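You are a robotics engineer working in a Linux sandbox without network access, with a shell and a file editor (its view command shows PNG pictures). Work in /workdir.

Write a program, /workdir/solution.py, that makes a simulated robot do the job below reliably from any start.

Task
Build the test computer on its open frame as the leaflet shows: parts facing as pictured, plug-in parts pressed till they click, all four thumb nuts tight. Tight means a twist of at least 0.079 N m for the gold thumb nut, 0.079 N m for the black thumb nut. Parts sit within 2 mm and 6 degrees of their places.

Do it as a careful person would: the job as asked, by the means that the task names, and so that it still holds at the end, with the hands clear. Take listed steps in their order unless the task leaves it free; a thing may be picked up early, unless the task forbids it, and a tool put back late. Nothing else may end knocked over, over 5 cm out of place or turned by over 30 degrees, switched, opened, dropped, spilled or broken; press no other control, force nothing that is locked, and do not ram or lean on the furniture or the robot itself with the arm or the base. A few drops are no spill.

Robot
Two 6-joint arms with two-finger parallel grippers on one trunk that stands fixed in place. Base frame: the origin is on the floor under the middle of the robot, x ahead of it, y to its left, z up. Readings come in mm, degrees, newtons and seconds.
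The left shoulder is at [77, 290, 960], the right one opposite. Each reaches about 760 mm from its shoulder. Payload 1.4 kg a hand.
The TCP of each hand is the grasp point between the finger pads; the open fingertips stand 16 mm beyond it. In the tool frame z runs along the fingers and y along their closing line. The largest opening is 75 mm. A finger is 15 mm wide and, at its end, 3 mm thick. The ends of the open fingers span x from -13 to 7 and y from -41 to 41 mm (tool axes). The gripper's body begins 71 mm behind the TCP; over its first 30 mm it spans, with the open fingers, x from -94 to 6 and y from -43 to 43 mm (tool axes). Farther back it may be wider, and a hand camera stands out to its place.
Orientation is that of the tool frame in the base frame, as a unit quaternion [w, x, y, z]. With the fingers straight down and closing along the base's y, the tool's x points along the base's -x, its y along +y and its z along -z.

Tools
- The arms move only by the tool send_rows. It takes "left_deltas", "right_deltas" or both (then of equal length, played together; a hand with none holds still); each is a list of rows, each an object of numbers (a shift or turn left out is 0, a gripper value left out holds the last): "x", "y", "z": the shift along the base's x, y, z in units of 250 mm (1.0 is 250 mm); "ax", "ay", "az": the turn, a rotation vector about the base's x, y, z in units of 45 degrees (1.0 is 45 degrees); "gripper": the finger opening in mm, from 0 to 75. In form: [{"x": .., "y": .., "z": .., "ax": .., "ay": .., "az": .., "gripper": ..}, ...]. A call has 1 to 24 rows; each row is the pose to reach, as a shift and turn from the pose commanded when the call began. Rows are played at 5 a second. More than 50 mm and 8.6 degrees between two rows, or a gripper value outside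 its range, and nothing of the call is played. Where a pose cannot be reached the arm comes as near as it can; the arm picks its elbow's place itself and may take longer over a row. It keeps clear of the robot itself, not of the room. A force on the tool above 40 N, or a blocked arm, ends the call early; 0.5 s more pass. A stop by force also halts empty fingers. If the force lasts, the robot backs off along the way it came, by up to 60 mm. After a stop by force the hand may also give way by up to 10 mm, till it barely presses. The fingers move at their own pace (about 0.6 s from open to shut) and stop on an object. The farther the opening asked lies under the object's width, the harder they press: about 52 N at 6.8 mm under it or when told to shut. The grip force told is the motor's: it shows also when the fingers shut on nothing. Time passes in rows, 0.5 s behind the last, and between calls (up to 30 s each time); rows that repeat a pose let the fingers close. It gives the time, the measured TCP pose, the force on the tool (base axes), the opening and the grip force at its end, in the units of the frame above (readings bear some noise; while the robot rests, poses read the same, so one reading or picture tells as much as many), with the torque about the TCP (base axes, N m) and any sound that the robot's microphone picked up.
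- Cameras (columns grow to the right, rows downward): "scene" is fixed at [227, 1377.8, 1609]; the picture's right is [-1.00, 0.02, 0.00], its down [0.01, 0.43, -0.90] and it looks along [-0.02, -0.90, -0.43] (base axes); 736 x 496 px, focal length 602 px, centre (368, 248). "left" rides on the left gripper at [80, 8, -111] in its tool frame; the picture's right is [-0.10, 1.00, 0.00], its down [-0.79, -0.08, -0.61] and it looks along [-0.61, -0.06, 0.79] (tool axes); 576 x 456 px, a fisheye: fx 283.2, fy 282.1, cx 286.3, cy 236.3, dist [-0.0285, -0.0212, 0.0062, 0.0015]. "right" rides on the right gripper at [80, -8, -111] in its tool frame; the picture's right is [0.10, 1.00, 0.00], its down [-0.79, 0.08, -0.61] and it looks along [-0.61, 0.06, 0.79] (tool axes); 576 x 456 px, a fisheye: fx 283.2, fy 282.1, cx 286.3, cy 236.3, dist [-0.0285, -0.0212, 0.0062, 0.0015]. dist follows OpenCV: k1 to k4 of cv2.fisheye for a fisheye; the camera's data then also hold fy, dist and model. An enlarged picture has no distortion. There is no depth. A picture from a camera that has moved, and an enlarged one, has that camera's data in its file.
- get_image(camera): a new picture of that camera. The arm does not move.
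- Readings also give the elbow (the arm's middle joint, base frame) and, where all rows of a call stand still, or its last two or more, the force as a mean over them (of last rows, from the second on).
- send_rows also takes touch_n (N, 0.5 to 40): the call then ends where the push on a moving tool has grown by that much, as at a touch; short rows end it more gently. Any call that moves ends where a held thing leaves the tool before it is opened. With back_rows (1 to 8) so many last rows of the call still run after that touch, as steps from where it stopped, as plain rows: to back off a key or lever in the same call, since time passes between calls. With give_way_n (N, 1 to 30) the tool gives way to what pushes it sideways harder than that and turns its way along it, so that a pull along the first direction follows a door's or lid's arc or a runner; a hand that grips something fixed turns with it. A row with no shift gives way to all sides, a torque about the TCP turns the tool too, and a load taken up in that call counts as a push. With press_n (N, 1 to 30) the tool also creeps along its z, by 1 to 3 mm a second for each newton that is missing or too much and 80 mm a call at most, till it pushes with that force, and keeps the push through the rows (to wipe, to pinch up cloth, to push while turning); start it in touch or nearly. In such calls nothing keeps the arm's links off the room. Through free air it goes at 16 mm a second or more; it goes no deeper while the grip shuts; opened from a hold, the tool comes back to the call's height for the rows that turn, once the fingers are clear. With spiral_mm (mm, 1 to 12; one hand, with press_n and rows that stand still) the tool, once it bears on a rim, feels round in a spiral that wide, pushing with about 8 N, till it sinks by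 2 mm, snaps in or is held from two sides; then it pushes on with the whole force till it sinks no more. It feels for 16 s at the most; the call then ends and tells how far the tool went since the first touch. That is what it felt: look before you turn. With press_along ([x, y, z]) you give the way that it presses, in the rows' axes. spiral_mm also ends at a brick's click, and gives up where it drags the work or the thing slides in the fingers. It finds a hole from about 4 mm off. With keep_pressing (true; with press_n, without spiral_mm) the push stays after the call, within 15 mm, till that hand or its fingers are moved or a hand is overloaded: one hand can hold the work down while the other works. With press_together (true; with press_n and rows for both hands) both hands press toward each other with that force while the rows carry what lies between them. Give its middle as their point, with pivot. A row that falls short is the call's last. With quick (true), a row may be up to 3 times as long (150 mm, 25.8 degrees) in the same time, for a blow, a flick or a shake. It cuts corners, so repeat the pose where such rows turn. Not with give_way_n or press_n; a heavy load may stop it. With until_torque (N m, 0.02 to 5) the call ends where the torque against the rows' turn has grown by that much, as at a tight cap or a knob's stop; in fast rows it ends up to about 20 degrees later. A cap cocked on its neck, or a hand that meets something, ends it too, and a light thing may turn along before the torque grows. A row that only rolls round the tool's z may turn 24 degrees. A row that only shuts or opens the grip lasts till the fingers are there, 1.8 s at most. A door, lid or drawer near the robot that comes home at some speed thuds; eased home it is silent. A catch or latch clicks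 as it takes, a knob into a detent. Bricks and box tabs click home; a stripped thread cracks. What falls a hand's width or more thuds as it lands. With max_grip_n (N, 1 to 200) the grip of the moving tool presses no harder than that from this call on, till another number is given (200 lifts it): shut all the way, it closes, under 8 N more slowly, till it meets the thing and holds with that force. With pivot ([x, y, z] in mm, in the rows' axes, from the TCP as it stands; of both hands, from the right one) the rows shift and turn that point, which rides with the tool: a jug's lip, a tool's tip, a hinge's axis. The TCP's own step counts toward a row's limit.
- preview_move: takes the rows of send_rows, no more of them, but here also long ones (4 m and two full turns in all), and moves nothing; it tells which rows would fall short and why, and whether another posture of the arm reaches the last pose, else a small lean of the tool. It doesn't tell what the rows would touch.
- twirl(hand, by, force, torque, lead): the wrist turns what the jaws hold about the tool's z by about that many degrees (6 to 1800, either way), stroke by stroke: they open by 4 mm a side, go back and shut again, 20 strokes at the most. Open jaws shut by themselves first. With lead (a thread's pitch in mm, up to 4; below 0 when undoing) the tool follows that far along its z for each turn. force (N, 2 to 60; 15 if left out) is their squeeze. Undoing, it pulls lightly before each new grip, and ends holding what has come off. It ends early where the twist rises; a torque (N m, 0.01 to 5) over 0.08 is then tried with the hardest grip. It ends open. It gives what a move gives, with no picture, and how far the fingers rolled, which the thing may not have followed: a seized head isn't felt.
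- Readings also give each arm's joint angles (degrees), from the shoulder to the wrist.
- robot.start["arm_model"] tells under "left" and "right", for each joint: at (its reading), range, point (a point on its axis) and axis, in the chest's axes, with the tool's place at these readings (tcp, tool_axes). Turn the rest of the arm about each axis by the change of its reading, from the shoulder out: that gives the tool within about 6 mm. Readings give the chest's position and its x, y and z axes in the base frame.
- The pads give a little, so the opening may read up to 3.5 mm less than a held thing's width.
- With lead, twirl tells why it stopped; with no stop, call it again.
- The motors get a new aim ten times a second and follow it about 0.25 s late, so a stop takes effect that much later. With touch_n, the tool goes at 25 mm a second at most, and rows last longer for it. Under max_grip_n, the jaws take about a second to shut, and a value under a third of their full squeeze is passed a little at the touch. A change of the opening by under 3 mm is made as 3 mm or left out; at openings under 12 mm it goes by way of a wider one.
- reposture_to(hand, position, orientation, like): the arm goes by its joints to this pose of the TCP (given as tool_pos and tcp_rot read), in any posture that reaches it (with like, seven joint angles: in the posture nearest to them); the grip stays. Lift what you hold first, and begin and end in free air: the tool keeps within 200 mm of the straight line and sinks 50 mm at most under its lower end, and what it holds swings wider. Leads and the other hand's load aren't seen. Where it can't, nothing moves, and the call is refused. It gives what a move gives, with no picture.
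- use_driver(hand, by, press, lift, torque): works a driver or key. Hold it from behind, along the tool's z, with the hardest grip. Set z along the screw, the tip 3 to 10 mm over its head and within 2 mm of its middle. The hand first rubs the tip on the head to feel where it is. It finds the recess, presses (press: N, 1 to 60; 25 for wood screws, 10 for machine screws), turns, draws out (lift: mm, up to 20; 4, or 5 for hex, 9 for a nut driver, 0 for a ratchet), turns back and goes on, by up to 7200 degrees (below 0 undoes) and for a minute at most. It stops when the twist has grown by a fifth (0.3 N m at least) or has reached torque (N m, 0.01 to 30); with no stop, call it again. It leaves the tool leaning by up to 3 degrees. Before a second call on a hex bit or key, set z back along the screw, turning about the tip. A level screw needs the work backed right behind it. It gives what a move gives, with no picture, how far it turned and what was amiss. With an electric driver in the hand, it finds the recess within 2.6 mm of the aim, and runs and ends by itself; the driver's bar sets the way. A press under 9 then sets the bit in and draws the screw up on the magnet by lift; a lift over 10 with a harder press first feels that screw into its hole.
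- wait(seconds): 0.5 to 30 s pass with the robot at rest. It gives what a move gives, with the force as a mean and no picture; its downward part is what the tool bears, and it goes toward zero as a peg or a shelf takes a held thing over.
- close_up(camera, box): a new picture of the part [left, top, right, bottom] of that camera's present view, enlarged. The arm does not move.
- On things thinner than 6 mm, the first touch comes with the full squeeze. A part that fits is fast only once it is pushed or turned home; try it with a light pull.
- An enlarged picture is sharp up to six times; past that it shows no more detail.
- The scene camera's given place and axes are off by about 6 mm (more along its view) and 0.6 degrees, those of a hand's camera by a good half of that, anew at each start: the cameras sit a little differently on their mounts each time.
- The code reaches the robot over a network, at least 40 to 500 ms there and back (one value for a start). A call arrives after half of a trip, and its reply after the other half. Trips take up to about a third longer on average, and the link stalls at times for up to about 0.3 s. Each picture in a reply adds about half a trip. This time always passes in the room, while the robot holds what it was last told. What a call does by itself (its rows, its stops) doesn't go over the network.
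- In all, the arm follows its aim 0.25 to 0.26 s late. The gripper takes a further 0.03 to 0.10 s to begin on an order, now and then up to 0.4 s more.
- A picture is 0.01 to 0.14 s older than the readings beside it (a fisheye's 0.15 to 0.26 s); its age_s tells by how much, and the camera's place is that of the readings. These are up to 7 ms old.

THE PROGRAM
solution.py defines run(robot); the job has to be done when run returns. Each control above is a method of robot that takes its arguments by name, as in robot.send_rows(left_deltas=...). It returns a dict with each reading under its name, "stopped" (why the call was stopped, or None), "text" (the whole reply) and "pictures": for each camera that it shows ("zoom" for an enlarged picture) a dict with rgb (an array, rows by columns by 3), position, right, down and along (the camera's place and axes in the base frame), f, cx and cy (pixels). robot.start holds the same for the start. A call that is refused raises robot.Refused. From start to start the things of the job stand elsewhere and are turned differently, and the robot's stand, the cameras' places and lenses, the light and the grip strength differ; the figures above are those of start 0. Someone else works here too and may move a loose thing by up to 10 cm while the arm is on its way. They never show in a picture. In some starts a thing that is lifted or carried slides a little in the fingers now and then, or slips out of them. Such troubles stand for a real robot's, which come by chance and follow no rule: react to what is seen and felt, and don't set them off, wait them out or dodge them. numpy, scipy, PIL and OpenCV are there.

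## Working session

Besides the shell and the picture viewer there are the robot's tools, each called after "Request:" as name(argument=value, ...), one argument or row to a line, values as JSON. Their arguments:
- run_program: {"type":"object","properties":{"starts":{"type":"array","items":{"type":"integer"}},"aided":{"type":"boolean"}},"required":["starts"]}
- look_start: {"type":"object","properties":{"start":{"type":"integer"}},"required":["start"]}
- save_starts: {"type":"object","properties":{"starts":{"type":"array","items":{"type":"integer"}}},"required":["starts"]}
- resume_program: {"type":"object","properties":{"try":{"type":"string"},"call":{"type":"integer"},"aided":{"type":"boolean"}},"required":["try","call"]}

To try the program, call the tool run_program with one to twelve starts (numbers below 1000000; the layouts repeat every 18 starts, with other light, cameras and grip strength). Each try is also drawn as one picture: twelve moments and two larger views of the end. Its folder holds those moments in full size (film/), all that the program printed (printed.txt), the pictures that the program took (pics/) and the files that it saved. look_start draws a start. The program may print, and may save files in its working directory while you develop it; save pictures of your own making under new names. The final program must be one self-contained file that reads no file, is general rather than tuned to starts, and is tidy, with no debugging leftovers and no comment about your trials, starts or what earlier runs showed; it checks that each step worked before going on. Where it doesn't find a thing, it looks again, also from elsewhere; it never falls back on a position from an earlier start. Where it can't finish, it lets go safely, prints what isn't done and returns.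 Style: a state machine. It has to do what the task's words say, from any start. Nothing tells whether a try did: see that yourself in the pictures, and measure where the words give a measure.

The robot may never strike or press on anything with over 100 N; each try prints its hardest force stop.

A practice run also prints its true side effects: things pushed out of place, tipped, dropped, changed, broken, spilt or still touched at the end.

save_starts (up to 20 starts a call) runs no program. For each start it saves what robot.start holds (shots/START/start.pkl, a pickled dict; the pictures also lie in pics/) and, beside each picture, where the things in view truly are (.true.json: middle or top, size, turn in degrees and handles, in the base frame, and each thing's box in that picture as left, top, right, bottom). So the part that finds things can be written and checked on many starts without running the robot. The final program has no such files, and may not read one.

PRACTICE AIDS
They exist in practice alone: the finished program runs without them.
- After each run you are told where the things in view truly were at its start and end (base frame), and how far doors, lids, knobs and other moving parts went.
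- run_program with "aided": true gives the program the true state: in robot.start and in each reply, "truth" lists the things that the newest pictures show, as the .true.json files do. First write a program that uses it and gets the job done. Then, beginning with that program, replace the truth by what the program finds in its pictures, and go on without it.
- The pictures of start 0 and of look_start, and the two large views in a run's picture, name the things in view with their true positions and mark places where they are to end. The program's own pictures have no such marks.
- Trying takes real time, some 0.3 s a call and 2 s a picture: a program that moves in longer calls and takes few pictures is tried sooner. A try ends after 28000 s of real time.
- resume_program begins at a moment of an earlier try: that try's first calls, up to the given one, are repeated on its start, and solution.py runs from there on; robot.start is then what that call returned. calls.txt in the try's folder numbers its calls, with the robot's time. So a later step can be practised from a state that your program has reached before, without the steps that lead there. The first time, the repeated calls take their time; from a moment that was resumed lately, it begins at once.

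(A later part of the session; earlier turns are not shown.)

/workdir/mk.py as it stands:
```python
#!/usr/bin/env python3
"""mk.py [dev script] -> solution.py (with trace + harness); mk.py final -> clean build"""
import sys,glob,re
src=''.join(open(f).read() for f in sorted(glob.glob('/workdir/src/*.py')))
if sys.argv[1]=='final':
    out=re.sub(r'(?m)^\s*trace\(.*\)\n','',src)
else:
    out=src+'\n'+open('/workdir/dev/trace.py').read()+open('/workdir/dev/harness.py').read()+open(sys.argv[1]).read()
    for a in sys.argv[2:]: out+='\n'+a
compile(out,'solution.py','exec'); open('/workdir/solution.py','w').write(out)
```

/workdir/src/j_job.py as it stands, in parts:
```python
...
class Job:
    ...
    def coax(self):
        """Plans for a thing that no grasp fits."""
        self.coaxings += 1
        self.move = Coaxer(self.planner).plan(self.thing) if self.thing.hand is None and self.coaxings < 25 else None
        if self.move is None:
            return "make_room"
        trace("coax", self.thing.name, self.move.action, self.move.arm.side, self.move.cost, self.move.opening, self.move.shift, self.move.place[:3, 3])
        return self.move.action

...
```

```bash
cd /workdir && grep -n "HOLE_SPREAD\b.*=\|^STUDS" src/d_models.py; cat dev/go.py; sed -n 60,100p dev/harness.py; sed -n 76,245p src/f_arm.py
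```

```text
36:CPU_AT, STUD_SPREAD, HOLE_SPREAD = (16.0, -12.0), 42.0, 78.0
88:STUDS = [(x, BOARD_ON_FRAME[1] + y) for x in (-HOLE_SPREAD, HOLE_SPREAD) for y in (-HOLE_SPREAD, HOLE_SPREAD)]
OPT={}
import re
def start_number():
    m=re.search(r'start(\d+)',os.getcwd()); print('cwd',os.getcwd()); return int(m.group(1)) if m else -1
DROPS={}; RNG=np.random.default_rng(5); JOB=[None]
_carry=Skills.carry_to
def _carry_to(K,arm,thing,seat):
    if thing.name not in DROPS: return _carry(K,arm,thing,seat)
    if DROPS[thing.name]>0:
        DROPS[thing.name]-=1; K.make_way(arm)
        q=within_range(arm.calibration.exact(K.place(seat)@pose((0,0,seat.rim+16))@inverse(thing.local)))
        rows=arm.timed(arm.commands(K.planner.way(arm,q)),30.); k=RNG.integers(1,max(2,int(.6*len(rows))))
        arm.play(rows[:k]); p=thing.middle
        arm.play(rows[k:k+2]+rows[k+1:k+2],min(75.,arm.opening+14)); arm.goal=arm.posture.q.copy()
        raise Trouble('DROP %s at %s'%(thing.name,p.round()))
    if not OPT.get('only') or thing.name=='mainboard': return _carry(K,arm,thing,seat)
    job=JOB[0]; print('RECOVERED',thing.name); job.steps[:]=[s for s in job.steps if s.name!=thing.name]
    job.troubles,job.searches,job.coaxings,job.shunned=-1,0,0,[]
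    K.lay_down(arm); raise Trouble('next')
Skills.carry_to=_carry_to
ALL={'mainboard':1,'gold nut':2,'processor':2,'contact frame':2,'heat sink':2,'black nut':1,'power module':1,'memory':2,'cooler':1,'fan':1,'button':1,'drive':2,'card':2}
def run(robot):
    start_number()
    if 'at' in OPT:
        robot,job=restore(robot,*(which(robot,OPT['at']) if isinstance(OPT['at'],list) else OPT['at'])); fresh(job)
        if 'state' in OPT: job.state=OPT['state']
        if 'prep' in OPT: OPT['prep'](job)
    else:
        robot=Proxy(robot); job=Job(robot)
    JOB[0]=job
    if 'per' in OPT:
        job.advance(); OPT.update(OPT['per'](job.scene.bench.pose[:2,3],job.scene.computer))
    DROPS.update(OPT.get('drops',{}))
    drive(robot,job,until=OPT.get('until'),stop_on_trouble=OPT.get('stop',False),skip=OPT.get('skip',()),patience=OPT.get('patience',99),cap=OPT.get('cap',5400))
        while job.state=='choose' and job.steps and job.steps[0].name in skip: job.steps.pop(0)
        if st not in('choose',): save(robot,job,'%s %s t=%.0f real=%.0f'%(st,job.thing and job.thing.name,robot.t,time.time()-t0))
        if until and until(job): return
        if time.time()-t0>cap: print('!!!! TIME CAP'); return
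        if st=='recover' and stop_on_trouble: return
        job.advance()
    print('END calls',robot.n,'t',robot.t,'real %.0f cpu %.0f'%(time.time()-t0,time.process_time()))
def fresh(job,keep=False):
    """new step definitions for a restored job"""
    new=seats(job.scene.computer); n=len(job.steps); 
    new=new[len(new)-n:]
    if n and job.goal is job.steps[0]:
        new[0].local=job.goal.local; new[0].__dict__.update({k:v for k,v in job.goal.__dict__.items() if k in('fast','snug')}); job.goal=new[0]
    job.steps=new

def EXTRA(job): return [(a,dict(watching=False,clicked=False)) for a in job.arms]+[(s,dict(hardest=0.,turned=0.,slant=0.)) for s in job.steps]
def which(robot,options):
    """the (run, call) among some that this resumed start is"""
    best=None
    for run,call in options:
        lines=open(glob.glob('/workdir/runs/%s*/calls.txt'%run)[0]).read().splitlines()
        t=[float(l.split()[1]) for l in lines if l.split()[0]==str(call)]
        f=glob.glob('/workdir/runs/%s*/ck%04d.txt'%(run,call))
        if 't' in robot.start and t: d=abs(robot.start['t']-t[0])
        elif f:
            import difflib; d=1-difflib.SequenceMatcher(None,open(f[0]).read(),robot.start.get('text','')).ratio()
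        else: d=50
        if best is None or d<best[0]: best=d,run,call
    print('resuming',best); return best[1:]
    def play(self, aims, opening=None, **options):
        """Sends joint commands as rows."""
        aims = [np.clip(aim, np.maximum(JOINT_LOW, (-180, -180, 16, -180, -180, -180)) + 0.1, JOINT_HIGH - 0.1) for aim in aims]
        longest = np.array([46.0, 8.2]) * (3 if options.get("quick") else 1)
        tools = [self.chain.tool(aim) for aim in (self.aim, *aims)]
        counts = [math.floor((gap(a, b) / longest).max()) + 1 for a, b in zip(tools, tools[1:])]
        aims = [aim for a, b, count in zip([self.aim, *aims], aims, counts) for aim in np.linspace(a, b, count + 1)[1:]]
        while aims:
            part, aims, start = aims[:24], aims[24:], self.chain.tool(self.aim)
            steps = [np.r_[(tool[:3, 3] - start[:3, 3]) / 250, turn_of(tool[:3, :3] @ start[:3, :3].T) / 45]
                     for tool in map(self.chain.tool, part)]
            rows = [dict(zip(("x", "y", "z", "ax", "ay", "az"), map(float, step))) for step in steps]
            if opening is not None:
                rows[0]["gripper"] = opening
            self.note(self.robot.send_rows(**{self.side + "_deltas": rows}, **options))
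            self.calibration.wander(np.abs(part[-1] - self.aim).max())
            for aim in part:
                self.posture.trend = np.clip(self.posture.trend + (aim - self.aim) / self.LAG, -1, 1)
                self.aim = aim
            if self.reply["stopped"] or "out of reach" in self.reply["text"]:
                reason = self.reply["stopped"] or "out of reach"
                self.relax()
                raise Trouble(f"the {self.side} arm was stopped: {reason}")

    def relax(self):
        """Makes the present pose the commanded one."""
        self.aim, self.goal = self.posture.q.copy(), self.posture.q.copy()
        tool = self.chain.tool(self.aim)
        x, y, z, w = Rotation.from_matrix(tool[:3, :3]).as_quat()
        self.note(self.robot.reposture_to(hand=self.side, position=tool[:3, 3].tolist(), orientation=[w, x, y, z]))

    def timed(self, aims, speed):
        """Rows along a string of commands, of so many millimetres at most, that go gently at the ends and near full stretch."""
        aims = np.array([self.aim, *aims])
        shares = np.linspace(0, 1, 9)[1:, None]
        fine = np.vstack([aims[:1], *(a + shares * (b - a) for a, b in zip(aims, aims[1:]))])
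        tools = [self.chain.tool(q) for q in fine]
        steps = np.c_[[gap(a, b) for a, b in zip(tools, tools[1:])], np.abs(np.diff(fine, axis=0))]
        limits = np.r_[speed, min(7.5, speed / 3), np.maximum(speed * self.PACE, 1.5)]
        stretched = steps[:, 4] / np.interp(fine[1:, 2], (30, 55), (1.1, 5.0))
        clock = np.cumsum(np.r_[0.0, np.maximum((steps / limits).max(1), stretched) + 1e-9])
        count = math.ceil(clock[-1]) + 2
        pace = np.minimum(np.minimum(np.arange(1, count + 1), np.arange(count, 0, -1)), 3.0)
        pace = np.full(count, 1.0) if count < 5 else pace
        while clock[-1] * pace.max() / pace.sum() > 1.0:
            pace = np.insert(pace, len(pace) // 2, pace.max())
        moments = np.cumsum(pace) / pace.sum() * clock[-1]
        rows = np.stack([np.interp(moments, clock, joint) for joint in fine.T], 1)
        return [*rows, rows[-1]]

    def commands(self, path):
        """Commands for a string of joint positions, each leading in the direction in which the joint moves."""
        aims, way, last = [], self.posture.trend, self.goal
        for q in path:
            way = np.clip(way + (q - last) / 0.1, -1, 1)
            aims.append(self.command(q, way))
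            last = q
        return aims

    def follow(self, path, speed=40.0):
        rows = self.timed(self.commands(path), speed)
        self.play(rows + rows[-1:] * 2 * (speed > 20))
        self.goal = path[-1]

    def line(self, start, end):
        """Joint positions along the straight way between two poses."""
        count = math.ceil(max(gap(start, end)) / 8) + 1
        return [self.reaching(blend(start, end, share)) for share in np.linspace(0, 1, count + 1)[1:]]

    def reaching(self, tool):
        """The joint position for a pose. Where the arm is too short, the hand leans out about its own or its load's foot."""
        def leaning(angle):
            return self.calibration.exact(turned_about(tool, foot, turn(angle * axis)))

        def spare(angle):
            q = leaning(angle)
            return min(q[2] - 21.0, JOINT_HIGH[3] - 1.0 - q[3])

        points = apply(tool, SHUT_TIPS if self.load is None else apply(self.load.local, self.load.shape.corners))
        foot, axis = points[points[:, 2] < points[:, 2].min() + 4.0].mean(0), unit(np.cross(tool[:3, 3] - self.chain.base, UP))
        return within_range(leaning(brentq(spare, 0.0, 30.0, xtol=0.02) if spare(0.0) < 0 < spare(30.0) else 0.0))

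    def slide(self, tool, speed=12.0):
        self.follow(self.line(self.tool, tool), speed)

    def approach(self, tool, back):
        """Comes to a pose from a little way back, with every joint running up from a known side."""
        start = within_range(self.calibration.exact(shifted(tool, back)))
        step = self.calibration.exact(tool) - start
        way = np.where(np.abs(step) > 0.15, np.sign(step), (1, 1, 1, 1, 1, self.chain.mirror))
        q = self.calibration.exact(tool, way)
        behind = q - way * np.maximum(np.abs(step), self.RUN_UP)
        first, second, last = self.command(behind, -way), self.command(behind, way), self.command(q, way)
        count = max(4, math.ceil(norm(back) / 6))
        rows = self.timed([first], 15.0) + [second + (last - second) * share for share in np.linspace(0, 1, count + 1)]
        self.play([*rows, last])
        self.goal = q
        if (self.tool - tool)[:3, 3] @ unit(back) < 2.5:
            self.learn_leads(q, (way > 0).astype(int))

    def learn_leads(self, q, side):
        effect = self.chain.jacobian(q) * np.repeat((1.0, 2.5), 3)[:, None]
        miss = np.clip(np.linalg.solve(effect.T @ effect + 0.8 * np.eye(6), effect.T @ effect @ (q - self.posture.q)), -1, 1)
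        self.leads[side, np.arange(6)] += 0.5 * miss
        self.leads[1 - side, np.arange(6)] += 0.2 * miss
        self.leads = np.clip(self.leads, [-2.4 * self.LAG, 0 * self.LAG], [0 * self.LAG, 2.4 * self.LAG])

    def strength(self, q, point):
        """The hardest downward push at a point in the tool frame that the soft joints can keep up."""
        give = self.yielding(q, -20.0 * UP, point)
        far, wide = gap(self.chain.tool(q), self.chain.tool(q + give))
        return 20.0 * min(112.0 / far, 18.5 / wide, 9.7 / abs(give[1]))

    def push(self, tool, force, point, rows=5):
        """Aims at a pose and leans toward it with a force that acts at a point in the tool frame."""
        q = self.calibration.exact(tool)
        aim = self.command(q, np.zeros(6)) + self.yielding(q, force, point)
        far, wide = gap(self.chain.tool(self.aim), self.chain.tool(aim))
        rows = max(rows, math.ceil(max(far / 30, wide / 5)))
        self.play([self.aim + (aim - self.aim) * share for share in (*np.linspace(0, 1, rows + 1)[1:], 1.0)])
        self.goal = self.posture.q.copy()

    def thrust(self, tool, force, point):
        """Raises a push for a moment to more than the arm can keep up."""
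        q = self.calibration.exact(tool)
        rise = np.linspace(self.aim, self.command(q, np.zeros(6)) + self.yielding(q, force, point), 3)
        self.play([rise[k] for k in (1, 2, 2, 2, 1, 0, 0)], quick=True)
        self.goal = self.posture.q.copy()

    def haul(self, path, force, point):
        """Moves along joint positions against a force."""
        forces = np.broadcast_to(force, (len(path), 3))
        aims = [aim + self.yielding(q, load, point) for aim, q, load in zip(self.commands(path), path, forces)]
        self.play(self.timed(aims, 6.0))
        self.goal = self.posture.q.copy()

    def stir(self, tool, radius, force, point):
        """Presses down at a pose while going round it in ever smaller circles."""
        angles = np.radians(np.arange(0, 22 * 50, 50))
        ways = np.c_[np.cos(angles), np.sin(angles), 0 * angles]
        sizes = np.linspace(1.0, 0.25, len(ways))
        path = [self.calibration.exact(shifted(tool, radius * size * way)) for size, way in zip(sizes, ways)]
        forces = [force * (0.25 * size * np.cross(UP, way) - UP) for size, way in zip(sizes, ways)]
        aims = [aim + self.yielding(q, load, point) for aim, q, load in zip(self.commands(path), path, forces)]
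        q = self.calibration.exact(tool)
        self.play([*aims, *[self.command(q, np.zeros(6)) + self.yielding(q, -force * UP, point)] * 2])
        self.goal = self.posture.q.copy()

    def spin(self, tool, angle, step, force=np.zeros(3), middle=None, opening=None):
        """Turns the hand from a pose about a vertical axis, by so many degrees a row, after setting the fingers."""
        count, middle = math.ceil(abs(angle) / step), tool[:3, 3] if middle is None else middle
        shares = np.r_[0.5, np.arange(1.5, count + 1), count + 1] / (count + 1)
        path = [self.calibration.exact(turned_about(tool, middle, rz(angle * share))) for share in shares]
        aims = [aim + self.yielding(q, force, np.zeros(3)) for aim, q in zip(self.commands(path), path)]
        self.play([self.aim] * (opening is not None) + [*aims, aims[-1]], opening, quick=step > 7)
        self.goal = path[-1]

    def holds(self, width):
        """Whether the shut fingers stand far enough apart to have a thing of some width between them."""
        return self.opening > max(0.85 * width - 1.5, width - 7.0)

    def grip(self, opening):
        self.note(self.robot.send_rows(**{self.side + "_deltas": [{"gripper": float(np.clip(opening, 0, 75))}] * 2}))


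def within_range(q):
    """The nearest joint position that the arm can take. An overstretched one is drawn in without turning the hand."""
    short = max(21.0 - q[2], 0.0)
    back = min(short, 7.2) / 2
    return np.clip(q + (0, -back, short, back - short, 0, 0), JOINT_LOW, JOINT_HIGH)
```

```bash
cd /workdir && sed -i 's/self.coaxings < 25/self.coaxings < 40/' src/j_job.py && ./mk.py dev/go.py "OPT.update(patience=4,cap=1150,skip=[n for n in ALL if n not in ('mainboard','card')])"
```

```text
(no output)
```

Request:
run_program(
  starts=[63,69],
)

```text
start 63: the program ran to its end; ended at 799 s after 381 calls; force stops 0; side effects: wpc card is still touched; picture: runs/058_start63/film.png
truly, at the start (base frame, mm): open test frame middle [605.0, 68.0, 756.0], turned -170.0 degrees; bare mainboard middle [613.0, 293.0, 776.0], turned -90.0 degrees; desktop processor middle [465.0, 355.0, 758.0], turned -90.0 degrees; contact frame middle [477.0, 257.0, 759.0], turned -90.0 degrees; gold thumb nut middle [412.0, 437.0, 747.0], turned -103.0 degrees; black thumb nut middle [565.0, 429.0, 747.0], turned 11.0 degrees; purple memory module middle [449.0, -210.0, 760.0], turned -90.0 degrees; gold thumb nut middle [408.0, -77.0, 747.0], turned -28.0 degrees; black thumb nut middle [402.0, -146.0, 747.0], turned 163.0 degrees; purple memory module middle [490.0, -210.0, 760.0], turned -90.0 degrees; chipset heat sink middle [431.0, -5.0, 749.0], turned -138.0 degrees; start button module middle [423.0, 52.0, 748.0], turned 74.0 degrees; plug-in power module middle [470.0, -327.0, 763.0], turned -90.0 degrees; tower cooler middle [705.0, -130.0, 770.0], turned 50.0 degrees; cooler fan middle [712.0, -278.0, 756.0], turned -9.0 degrees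; slim graphics card middle [615.0, -330.0, 783.0], turned -90.0 degrees
truly, at the end (base frame, mm): open test frame middle [496.0, 73.0, 756.0], turned 175.0 degrees; bare mainboard middle [516.0, 71.0, 778.0], turned 176.0 degrees; desktop processor middle [465.0, 355.0, 758.0], turned -90.0 degrees; contact frame middle [477.0, 257.0, 759.0], turned -90.0 degrees; purple memory module middle [449.0, -210.0, 760.0], turned -90.0 degrees; gold thumb nut middle [408.0, -77.0, 747.0], turned -28.0 degrees; black thumb nut middle [402.0, -146.0, 747.0], turned 163.0 degrees; purple memory module middle [490.0, -210.0, 760.0], turned -90.0 degrees; chipset heat sink middle [447.0, 424.0, 749.0], turned 90.0 degrees; start button module middle [496.0, -96.0, 750.0], turned -180.0 degrees; plug-in power module middle [470.0, -327.0, 763.0], turned -90.0 degrees; tower cooler middle [705.0, -130.0, 770.0], turned 50.0 degrees; cooler fan middle [712.0, -278.0, 756.0], turned -9.0 degrees; slim graphics card middle [605.0, 62.0, 816.0], turned 176.0 degrees; test drive middle [595.0, -273.0, 794.0], turned -90.0 degrees; leaflet middle [916.0, 14.0, 873.0], turned -95.0 degrees
 s0.63 c0.43 n572 su0.6 tw[ 0.1  0.1 -0.2 -0.1  0.1  0.1] @[582.8  53.5 764.5]
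   #329 send_rows [] stopped in row 6 (left hand): the arm was blocked (hand on something outside); the commanded pose is now the measured one []
== checkpoint 332 check card t=670 real=922
113 meas frame         ok  q0.68 s0.70 c0.67 n380 su0.7 tw[-0.1 -0.6  0.  -0.1  0.  -0.1] @[488.3  76.9 740.1]
114 meas card          ok  q0.54 s0.62 c0.47 n531 su1.8 tw[ 4.1  0.6 -1.8 -0.8  6.2  0.1] @[582.9  53.3 764.7]
inspect [-0.01 -0.16] 1.07 3.17
Trouble in 'check': the card does not sit right
== checkpoint 334 recover card t=672 real=926
choose card pick right 157.74 22.1 [ 0.05  0.96 -0.28] [582.87  53.34 764.76]
== checkpoint 335 pick card t=676 real=933
115 meas card          ok  q0.75 s0.79 c0.72 n107 su1.0 tw[ 0.2 -0.4  1.6 -0.  -0.2 -0.2] @[583.1  53.  766.4]
swinging [ 0.05 -0.1   0.25 -0.47  0.01  0.17]
116 meas card          ok  q0.37 s0.34 c0.41 n181 su2.9 tw[ 2.3 -0.1  0.7 -0.1 -0.3  0.1] @[585.3  52.8 765.8]
close_on miss [-29.88  -9.73 -32.75]
117 meas card          ok  q0.63 s0.68 c0.60 n107 su2.5 tw[-1.  -0.   1.5 -0.1  0.1  0.1] @[581.8  52.8 766.7]
close_on miss [-26.85  -9.11 -31.96]
118 meas card          ok  q0.58 s0.54 c0.61 n110 su1.0 tw[-0.1  0.5  0.7 -0.  -0.   0.2] @[582.2  53.  766.1]
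close_on miss [-26.09  -9.37 -32.18]
Trouble in 'pick': the fingers do not get round the card
== checkpoint 355 recover card t=731 real=1035
== checkpoint 357 review card t=736 real=1044
119 meas card          ok  q0.56 s0.72 c0.44 n553 su1.9 tw[ 1.1  0.5  0.4  0.7  0.4 -0. ] @[582.8  53.7 765.9]
120 meas button        ok  q0.62 s0.84 c0.46 n219 su1.5 tw[-2.8 -0.3 -0.4 -0.5  0.2  0.4] @[487.8 -91.6 739.6]
choose card pick right 161.2 22.1 [ 0.04  0.96 -0.28] [583.63  53.15 765.74]
== checkpoint 362 pick card t=746 real=1058
121 meas card          ok  q0.72 s0.80 c0.65 n114 su1.1 tw[-0.2 -0.9 -1.7 -0.1  0.2 -0. ] @[583.3  52.2 764.1]
122 meas card*         ok  q0.46 s0.46 c0.45 n181 su1.4 tw[1.  7.5 0.4 0.  0.1 0.5] @[584.6  60.2 766. ]
close_on miss [-31.93  -8.34 -40.9 ]
123 meas card          ok  q0.63 s0.60 c0.66 n149 su2.8 tw[-1.3 -0.3  2.  -0.1 -0.2 -0.7] @[583.6  59.9 767.6]
close_on miss [-32.47 -10.86 -34.19]
124 meas card          ok  q0.63 s0.65 c0.61 n152 su1.0 tw[-0.3  0.2  0.8 -0.  -0.1  0.4] @[583.2  59.5 766.6]
close_on miss [-30.56 -11.98 -34.2 ]
Trouble in 'pick': the fingers do not get round the card
== checkpoint 381 recover card t=799 real=1156
!!!! TIME CAP

start 69: the program ran to its end; ended at 688 s after 308 calls; force stops 3, the hardest at 45 N; side effects: none; picture: runs/058_start69/film.png
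truly, at the start (base frame, mm): open test frame middle [565.0, 42.0, 756.0], turned -83.0 degrees; bare mainboard middle [565.0, 295.0, 776.0], turned -90.0 degrees; desktop processor middle [415.0, 355.0, 758.0], turned -90.0 degrees; contact frame middle [415.0, 260.0, 759.0], turned -90.0 degrees; gold thumb nut middle [390.0, 88.0, 747.0], turned 122.0 degrees; black thumb nut middle [410.0, 138.0, 747.0], turned 46.0 degrees; purple memory module middle [399.0, -210.0, 760.0], turned -90.0 degrees; gold thumb nut middle [350.0, 191.0, 747.0], turned 159.0 degrees; black thumb nut middle [555.0, -111.0, 747.0], turned -166.0 degrees; purple memory module middle [440.0, -210.0, 760.0], turned -90.0 degrees; chipset heat sink middle [406.0, 24.0, 749.0], turned 64.0 degrees; start button module middle [680.0, -193.0, 748.0], turned 33.0 degrees; plug-in power module middle [420.0, -327.0, 763.0], turned -90.0 degrees; tower cooler middle [599.0, -180.0, 797.0], turned -90.0 degrees; cooler fan middle [791.0, -180.0, 752.0], turned -145.0 degrees; slim graphics card middle [565.0, -330.0, 783.0], turned -90.0 degrees
truly, at the end (base frame, mm): open test frame middle [414.0, 43.0, 756.0], turned -84.0 degrees; bare mainboard middle [412.0, 62.0, 777.0], turned -84.0 degrees; contact frame middle [415.0, 260.0, 759.0], turned -90.0 degrees; purple memory module middle [399.0, -210.0, 760.0], turned -90.0 degrees; black thumb nut middle [555.0, -111.0, 747.0], turned -166.0 degrees; purple memory module middle [440.0, -210.0, 760.0], turned -90.0 degrees; start button module middle [680.0, -193.0, 748.0], turned 33.0 degrees; plug-in power module middle [420.0, -327.0, 763.0], turned -90.0 degrees; tower cooler middle [599.0, -180.0, 797.0], turned -90.0 degrees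; cooler fan middle [791.0, -180.0, 752.0], turned -145.0 degrees; slim graphics card middle [420.0, 147.0, 804.0], turned -84.0 degrees; test drive middle [545.0, -273.0, 794.0], turned -90.0 degrees; yellow power lead middle [578.0, -520.0, 743.0]; yellow power plug middle [671.0, -492.0, 745.0], turned -90.0 degrees; yellow power plug middle [671.0, -548.0, 745.0], turned -90.0 degrees
k  q0.50 s0.55 c0.45 n563 su1.7 tw[ 0.2  4.2 -1.9 -6.3  0.2  0.2] @[429.3 137.7 765.1]
inspect [0.06 0.18] 1.27 2.69
== checkpoint 271 press card t=609 real=799
080 meas frame         ok  q0.69 s0.72 c0.65 n334 su1.1 tw[ 0.8  0.2  0.2 -0.  -0.1  0.1] @[423.6  40.7 740.2]
081 meas card          ok  q0.53 s0.61 c0.47 n575 su1.0 tw[ 0.1  0.1 -0.1 -0.2 -0.1  0. ] @[429.5 137.8 765.1]
press 14.0 -0.63 [-1.43 -0.78  1.  ] [-0.18  0.53  0.24] [-1.4  2.2 12.8] 
press 21.0 -0.79 [-1.92 -0.98  0.51] [-0.18  0.53  0.07] [-2.5  2.7 20.9] 
press 27.0 -0.76 [-2.2  -0.99  0.04] [-0.1   0.45  0.07] [-2.9  4.4 25.9] 
press 31.0 -0.78 [-2.79 -1.07 -0.44] [-0.25  0.44  0.06] [-4.2  5.2 29. ] 
press 35.0 -0.3 [-4.46 -0.75 -4.35] [-0.12  0.76  0.06] [-3.8  4.8 32.6] 
   #284 send_rows [] stopped in row 3 (left hand): the force on the tool passed its limit at 44 N (the readings are from after the stop); the commanded pose is now the measured one []
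== checkpoint 287 check card t=643 real=851
082 meas frame         ok  q0.65 s0.71 c0.60 n345 su0.5 tw[-0.3  0.4 -0.   0.1  0.  -0. ] @[422.5  41.1 740. ]
083 meas card          ok  q0.51 s0.53 c0.49 n546 su1.8 tw[ 0.6  3.8 -2.1 -5.8  0.9  0.3] @[429.4 137.7 764.8]
inspect [0.07 0.2 ] 0.52 2.88
== checkpoint 289 press card t=645 real=854
084 meas frame         ok  q0.70 s0.73 c0.68 n307 su1.1 tw[ 0.3  0.7  0.1  0.  -0.  -0. ] @[423.1  41.3 740.1]
085 meas card          ok  q0.56 s0.59 c0.54 n572 su0.8 tw[-0.   0.  -0.1 -0.2 -0.1  0.1] @[429.5 137.7 764.8]
press 14.0 -0.65 [-2.97 -0.95 -0.26] [-0.27  0.74 -0.  ] [-1.7  0.6 13.8] 
press 21.0 -0.99 [-3.36 -1.33 -0.48] [-0.35  0.81 -0.01] [-2.4  2.7 21. ] 
press 27.0 -0.89 [-4.16 -1.31 -0.9 ] [-0.5   0.64 -0.02] [-1.2  3.9 25.8] 
press 31.0 -0.25 [-5.51 -0.8  -3.98] [-0.21  1.14  0.  ] [-2.7  5.5 28.9] 
press 35.0 1.06 [-7.54  0.32 -6.06] [ 0.    1.71 -0.07] [-3.   6.5 34.2] 
   #302 send_rows ['heard: snap'] stopped in row 3 (left hand): the force on the tool passed its limit at 45 N (the readings are from after the stop); the commanded pose is now the measured one []
== checkpoint 305 check card t=680 real=904
086 meas frame         ok  q0.68 s0.72 c0.65 n302 su1.7 tw[-0.1 -1.6  0.7 -0.2 -0.  -0.1] @[422.8  39.1 740.8]
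087 meas card          ok  q0.55 s0.58 c0.52 n552 su1.2 tw[-0.1 -0.8  0.6  0.8 -0.3  0.2] @[429.6 137.4 763.7]
inspect [ 0.12 -0.32] 0.26 0.83
== checkpoint 307 accept card t=682 real=907
== checkpoint 307 finish card t=682 real=907
END calls 308 t 687.9 real 912 cpu 68
```

```bash
cd /workdir; grep -n "^press\|^bear\|#[0-9]\|inspect\|checkpoint.*\(press\|refit\|deliver\) card" runs/058_start69/printed.txt | cut -c1-150 | head -40; echo; grep -n "^press\|^bear\|#[0-9]\|inspect\|checkpoint.*\(press\|refit\|deliver\) card" runs/058_start63/printed.txt | cut -c1-150
```

```text
170:bear 5.0 [0.34 0.44] [0.29 0.86] [-1.3  0.   0.6] 
174:inspect [0.24 0.11] -0.3 0.95
184:== checkpoint 210 deliver card t=471 real=597
199:bear 4.0 [-1.05 -1.35] [2.41 2.99] [ 1.   0.4 -0.4] 
201:bear 6.0 [ 0.2  -1.62] [0.86 1.09] [-0.5 -1.3  3.2] 
202:bear 12.0 [-2.71 -1.78] [-1.81 -1.39] [-0.4  1.3  8.9] 
203:bear 17.48 [-7.77 -3.71] [-7.77 -5.72] [-0.1 -1.7 14.9] 
209:inspect [ 0.03 -0.44] 1.98 3.02
210:== checkpoint 234 press card t=528 real=694
213:press 14.0 -1.77 [-0.09 -1.78  0.94] [-0.49  0.37 -0.11] [-1.3  2.4 13.5] 
214:press 21.0 -2.13 [-0.48 -2.19  0.43] [-0.49  0.36 -0.11] [-2.6  3.2 19.6] 
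215:press 27.0 -2.64 [-0.58 -2.71  0.36] [-0.34  0.53 -0.27] [-3.1  3.7 25.8] 
216:press 31.0 -2.22 [-1.56 -2.39 -1.99] [-0.41  0.44 -0.27] [-4.2  4.5 29.6] 
217:press 35.0 -1.78 [-2.84 -2.07 -4.45] [-0.2   0.86 -0.28] [-4.5  5.1 33.7] 
221:inspect [-0.05 -0.18] 0.82 3.3
222:== checkpoint 253 press card t=573 real=748
225:press 14.0 -1.29 [-0.36 -1.33  0.83] [-0.33  0.21  0.01] [-1.9  1.6 14.4] 
226:press 21.0 -1.33 [-0.94 -1.43  0.24] [-0.33  0.21 -0.  ] [-3.6  3.  19.3] 
227:press 27.0 -1.79 [-1.44 -1.94 -0.07] [-0.34  0.21 -0.  ] [-2.9  4.1 26. ] 
228:press 31.0 -1.76 [-1.84 -1.95 -1.37] [-0.11  0.47 -0.08] [-4.   5.2 29.3] 
229:press 35.0 -0.96 [-3.61 -1.32 -4.73] [ 0.02  0.95 -0.09] [-4.6  5.3 33.2] 
230:   #266 send_rows [] stopped in row 3 (left hand): the force on the tool passed its limit at 44 N (the readings are from after the stop); the comm
234:inspect [0.06 0.18] 1.27 2.69
235:== checkpoint 271 press card t=609 real=799
238:press 14.0 -0.63 [-1.43 -0.78  1.  ] [-0.18  0.53  0.24] [-1.4  2.2 12.8] 
239:press 21.0 -0.79 [-1.92 -0.98  0.51] [-0.18  0.53  0.07] [-2.5  2.7 20.9] 
240:press 27.0 -0.76 [-2.2  -0.99  0.04] [-0.1   0.45  0.07] [-2.9  4.4 25.9] 
241:press 31.0 -0.78 [-2.79 -1.07 -0.44] [-0.25  0.44  0.06] [-4.2  5.2 29. ] 
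242:press 35.0 -0.3 [-4.46 -0.75 -4.35] [-0.12  0.76  0.06] [-3.8  4.8 32.6] 
243:   #284 send_rows [] stopped in row 3 (left hand): the force on the tool passed its limit at 44 N (the readings are from after the stop); the comm
247:inspect [0.07 0.2 ] 0.52 2.88
248:== checkpoint 289 press card t=645 real=854
251:press 14.0 -0.65 [-2.97 -0.95 -0.26] [-0.27  0.74 -0.  ] [-1.7  0.6 13.8] 
252:press 21.0 -0.99 [-3.36 -1.33 -0.48] [-0.35  0.81 -0.01] [-2.4  2.7 21. ] 
253:press 27.0 -0.89 [-4.16 -1.31 -0.9 ] [-0.5   0.64 -0.02] [-1.2  3.9 25.8] 
254:press 31.0 -0.25 [-5.51 -0.8  -3.98] [-0.21  1.14  0.  ] [-2.7  5.5 28.9] 
255:press 35.0 1.06 [-7.54  0.32 -6.06] [ 0.    1.71 -0.07] [-3.   6.5 34.2] 
256:   #302 send_rows ['heard: snap'] stopped in row 3 (left hand): the force on the tool passed its limit at 45 N (the readings are from after the st
260:inspect [ 0.12 -0.32] 0.26 0.83

157:bear 4.0 [1.39 1.53] [ 9.12 10.13] [-1.6  0.  -1.7] 
174:bear 4.0 [-0.82 -1.22] [2.94 4.87] [-0.3 -0.4 -3.6] 
176:bear 5.0 [ 0.32 -0.3 ] [-0.5   0.58] [-2.2  0.9 -0.9] 
182:inspect [0.49 0.35] -0.19 1.47
213:== checkpoint 231 deliver card t=462 real=629
228:bear 6.0 [2.2  0.49] [-0.34  0.38] [-0.8  0.5  3.4] 
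229:bear 12.0 [ 3.47 -1.47] [-4.45 -3.1 ] [0.8 0.9 8.8] 
230:bear 12.31 [ 3.37 -1.33] [-4.68 -3.23] [ 0.8  0.8 11.2] 
242:inspect [0.31 0.14] 0.95 3.97
243:== checkpoint 255 press card t=512 real=720
246:   #264 send_rows [] stopped in row 6 (left hand): the arm was blocked (hand on something outside); the commanded pose is now the measured one []
250:inspect [0.06 0.11] 1.14 3.07
251:== checkpoint 269 press card t=544 real=755
254:   #277 send_rows [] stopped in row 6 (left hand): the arm was blocked (hand on something outside); the commanded pose is now the measured one []
258:inspect [-0.    0.18] 1.07 3.22
259:== checkpoint 282 press card t=570 real=788
262:   #290 send_rows [] stopped in row 6 (left hand): the arm was blocked (hand on something outside); the commanded pose is now the measured one []
266:inspect [-0.   -0.17] 1.06 3.25
267:== checkpoint 295 press card t=596 real=822
270:   #303 send_rows [] stopped in row 6 (left hand): the arm was blocked (hand on something outside); the commanded pose is now the measured one []
274:inspect [-0.02  0.15] 1.0 3.18
275:== checkpoint 308 press card t=621 real=855
278:   #316 send_rows [] stopped in row 6 (left hand): the arm was blocked (hand on something outside); the commanded pose is now the measured one []
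282:inspect [ 0.   -0.13] 1.01 3.03
283:== checkpoint 321 press card t=647 real=890
286:   #329 send_rows [] stopped in row 6 (left hand): the arm was blocked (hand on something outside); the commanded pose is now the measured one []
290:inspect [-0.01 -0.16] 1.07 3.17
```

```bash
cd /workdir && sed -n 225,300p runs/058_start63/printed.txt | cut -c1-260 && sed -n 255,280p runs/058_start63/calls.txt | cut -c1-300
```

```text
hover [-0.56 -0.39] 14.62 14.85 [-0.02  0.4  -0.35  0.22  0.07 -0.25]
lower [0.02 0.67] [6.85 6.87] [-1.6 -0.9  0.8] 
lower [0.39 0.86] [3.75 3.78] [-0.2  0.6 -0.3] 
bear 6.0 [2.2  0.49] [-0.34  0.38] [-0.8  0.5  3.4] 
bear 12.0 [ 3.47 -1.47] [-4.45 -3.1 ] [0.8 0.9 8.8] 
bear 12.31 [ 3.37 -1.33] [-4.68 -3.23] [ 0.8  0.8 11.2] 
witness None
083 meas frame         ok  q0.60 s0.64 c0.57 n161 su1.4 tw[-0.1 -0.9 -0.7 -0.2  0.2 -0.1] @[488.2  76.4 739.4]
084 meas card          ok  q0.68 s0.67 c0.70 n131 su0.3 tw[ 0.  -0.1 -0.   0.   0.  -0. ] @[583.   53.4 764.8]
085 meas frame         ok  q0.59 s0.68 c0.52 n437 su1.4 tw[-0.2  0.4  0.1  0.   0.   0. ] @[488.1  77.8 740.2]
086 meas card          ok  q0.57 s0.74 c0.44 n378 su0.5 tw[-0.1 -0.3  0.3 -0.1  0.  -0.2] @[582.9  53.1 765.1]
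in touch [0.48 0.36] [2.04 2.59]
== checkpoint 252 check card t=510 real=715
087 meas frame         ok  q0.61 s0.62 c0.60 n255 su0.8 tw[ 0.2 -0.   0.5  0.1 -0.1  0. ] @[488.6  77.5 740.6]
088 meas card          ok  q0.76 s0.71 c0.80 n126 su2.5 tw[ 3.8 -1.5  1.3  0.3  5.7 -0.3] @[582.8  52.1 767.7]
089 meas frame         ok  q0.60 s0.66 c0.54 n438 su0.5 tw[-0.   0.1  0.   0.  -0.   0. ] @[488.2  77.6 740.2]
090 meas card          ok  q0.58 s0.66 c0.51 n557 su1.9 tw[ 0.3  1.4 -2.4 -1.8  0.2  0.1] @[582.8  53.  765.1]
inspect [0.31 0.14] 0.95 3.97
== checkpoint 255 press card t=512 real=720
091 meas frame         ok  q0.68 s0.72 c0.65 n387 su0.6 tw[ 0.3  0.6  0.1  0.1 -0.  -0. ] @[488.5  78.1 740.2]
092 meas card          ok  q0.51 s0.63 c0.41 n558 su1.6 tw[ 0.  -0.3  0.2  0.1  0.2  0.2] @[582.6  52.8 765.4]
   #264 send_rows [] stopped in row 6 (left hand): the arm was blocked (hand on something outside); the commanded pose is now the measured one []
== checkpoint 267 check card t=543 real=752
093 meas frame         ok  q0.66 s0.69 c0.64 n376 su0.6 tw[ 0.1  0.   0.4 -0.  -0.   0. ] @[488.4  77.6 740.5]
094 meas card          ok  q0.51 s0.63 c0.41 n524 su1.8 tw[ 4.2  0.4 -1.8 -0.7  6.4  0.1] @[582.7  53.3 764.8]
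inspect [0.06 0.11] 1.14 3.07
== checkpoint 269 press card t=544 real=755
095 meas frame         ok  q0.70 s0.71 c0.68 n373 su0.9 tw[ 0.2  0.1 -0.6  0.  -0.  -0. ] @[488.5  77.6 739.6]
096 meas card          ok  q0.53 s0.65 c0.44 n553 su0.6 tw[-0.   0.1 -0.3 -0.   0.1  0. ] @[582.7  53.4 764.6]
   #277 send_rows [] stopped in row 6 (left hand): the arm was blocked (hand on something outside); the commanded pose is now the measured one []
== checkpoint 280 check card t=568 real=784
097 meas frame         ok  q0.67 s0.70 c0.65 n379 su0.5 tw[-0.1 -0.4  0.3 -0.1  0.   0. ] @[488.3  77.1 740.4]
098 meas card          ok  q0.53 s0.61 c0.46 n525 su1.8 tw[ 4.2  0.6 -1.8 -0.8  6.2  0.1] @[582.8  53.3 764.8]
inspect [-0.    0.18] 1.07 3.22
== checkpoint 282 press card t=570 real=788
099 meas frame         ok  q0.69 s0.71 c0.67 n365 su1.1 tw[ 0.4  0.6 -0.3  0.1 -0.1  0. ] @[488.7  78.2 739.8]
100 meas card          ok  q0.53 s0.64 c0.44 n556 su0.8 tw[-0.   0.2 -0.3 -0.1  0.1  0. ] @[582.8  53.4 764.6]
   #290 send_rows [] stopped in row 6 (left hand): the arm was blocked (hand on something outside); the commanded pose is now the measured one []
== checkpoint 293 check card t=594 real=819
101 meas frame         ok  q0.69 s0.69 c0.69 n367 su0.5 tw[ 0.1 -0.4  0.4 -0.1 -0.  -0. ] @[488.5  77.1 740.5]
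102 meas card          ok  q0.51 s0.62 c0.43 n526 su1.8 tw[ 4.1  0.6 -1.7 -0.8  6.2  0.1] @[582.8  53.3 764.8]
inspect [-0.   -0.17] 1.06 3.25
== checkpoint 295 press card t=596 real=822
103 meas frame         ok  q0.69 s0.71 c0.67 n385 su0.7 tw[-0.   0.1 -0.4 -0.   0.   0.1] @[488.4  77.6 739.7]
104 meas card          ok  q0.53 s0.65 c0.43 n551 su0.4 tw[-0.   0.1 -0.2 -0.   0.   0. ] @[582.8  53.4 764.6]
   #303 send_rows [] stopped in row 6 (left hand): the arm was blocked (hand on something outside); the commanded pose is now the measured one []
== checkpoint 306 check card t=619 real=852
105 meas frame         ok  q0.67 s0.70 c0.65 n372 su0.4 tw[ 0.1 -0.4  0.2 -0.  -0.  -0. ] @[488.5  77.2 740.3]
106 meas card          ok  q0.54 s0.61 c0.47 n525 su1.8 tw[ 4.1  0.6 -1.8 -0.8  6.2  0.1] @[582.8  53.3 764.7]
inspect [-0.02  0.15] 1.0 3.18
== checkpoint 308 press card t=621 real=855
107 meas frame         ok  q0.69 s0.71 c0.67 n379 su1.0 tw[ 0.3  0.7 -0.1  0.1 -0.   0. ] @[488.7  78.2 740. ]
108 meas card          ok  q0.52 s0.62 c0.44 n573 su0.7 tw[ 0.   0.2 -0.2 -0.1  0.   0. ] @[582.8  53.5 764.5]
   #316 send_rows [] stopped in row 6 (left hand): the arm was blocked (hand on something outside); the commanded pose is now the measured one []
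== checkpoint 319 check card t=645 real=886
109 meas frame         ok  q0.67 s0.69 c0.64 n398 su0.4 tw[ 0.1 -0.4  0.2 -0.1 -0.  -0. ] @[488.5  77.2 740.3]
110 meas card          ok  q0.54 s0.62 c0.47 n527 su1.8 tw[ 4.1  0.5 -1.9 -0.7  6.3  0.1] @[582.8  53.4 764.6]
inspect [ 0.   -0.13] 1.01 3.03
== checkpoint 321 press card t=647 real=890
111 meas frame         ok  q0.68 s0.71 c0.66 n372 su0.8 tw[ 0.4  0.4 -0.1  0.  -0.   0.1] @[488.8  77.9 740.1]
112 meas card          ok  q0.52 s0.63 c0.43 n572 su0.6 tw[ 0.1  0.1 -0.2 -0.1  0.1  0.1] @[582.8  53.5 764.5]
   #329 send_rows [] stopped in row 6 (left hand): the arm was blocked (hand on something outside); the commanded pose is now the measured one []
== checkpoint 332 check card t=670 real=922
113 meas frame         ok  q0.68 s0.70 c0.67 n380 su0.7 tw[-0.1 -0.6  0.  -0.1  0.  -0.1] @[488.3  76.9 740.1]
114 meas card          ok  q0.54 s0.62 c0.47 n531 su1.8 tw[ 4.1  0.6 -1.8 -0.8  6.2  0.1] @[582.9  53.3 764.7]
inspect [-0.01 -0.16] 1.07 3.17
Trouble in 'check': the card does not sit right
== checkpoint 334 recover card t=672 real=926
choose card pick right 157.74 22.1 [ 0.05  0.96 -0.28] [582.87  53.34 764.76]
== checkpoint 335 pick card t=676 real=933
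115 meas card          ok  q0.75 s0.79 c0.72 n107 su1.0 tw[ 0.2 -0.4  1.6 -0.  -0.2 -0.2] @[583.1  53.  766.4]
swinging [ 0.05 -0.1   0.25 -0.47  0.01  0.17]
116 meas card          ok  q0.37 s0.34 c0.41 n181 su2.9 tw[ 2.3 -0.1  0.7 -0.1 -0.3  0.1] @[585.3  52.8 765.8]
close_on miss [-29.88  -9.73 -32.75]
117 meas card          ok  q0.63 s0.68 c0.60 n107 su2.5 tw[-1.  -0.   1.5 -0.1  0.1  0.1] @[581.8  52.8 766.7]
close_on miss [-26.85  -9.11 -31.96]
255 513.2 s close_up
256 518.8 s send_rows
257 523.4 s send_rows
258 523.6 s close_up
259 525.7 s send_rows
260 529.9 s send_rows
261 531.8 s send_rows
262 533.7 s send_rows
263 535.6 s send_rows
264 538.1 s send_rows
265 539.0 s reposture_to
266 540.6 s send_rows
267 542.9 s send_rows
268 544.5 s send_rows
269 544.6 s close_up
270 548.3 s send_rows
271 548.5 s close_up
272 550.9 s send_rows
273 555.2 s send_rows
274 557.2 s send_rows
275 559.1 s send_rows
276 561.0 s send_rows
277 563.5 s send_rows
278 564.4 s reposture_to
279 565.9 s send_rows
280 568.2 s send_rows
```

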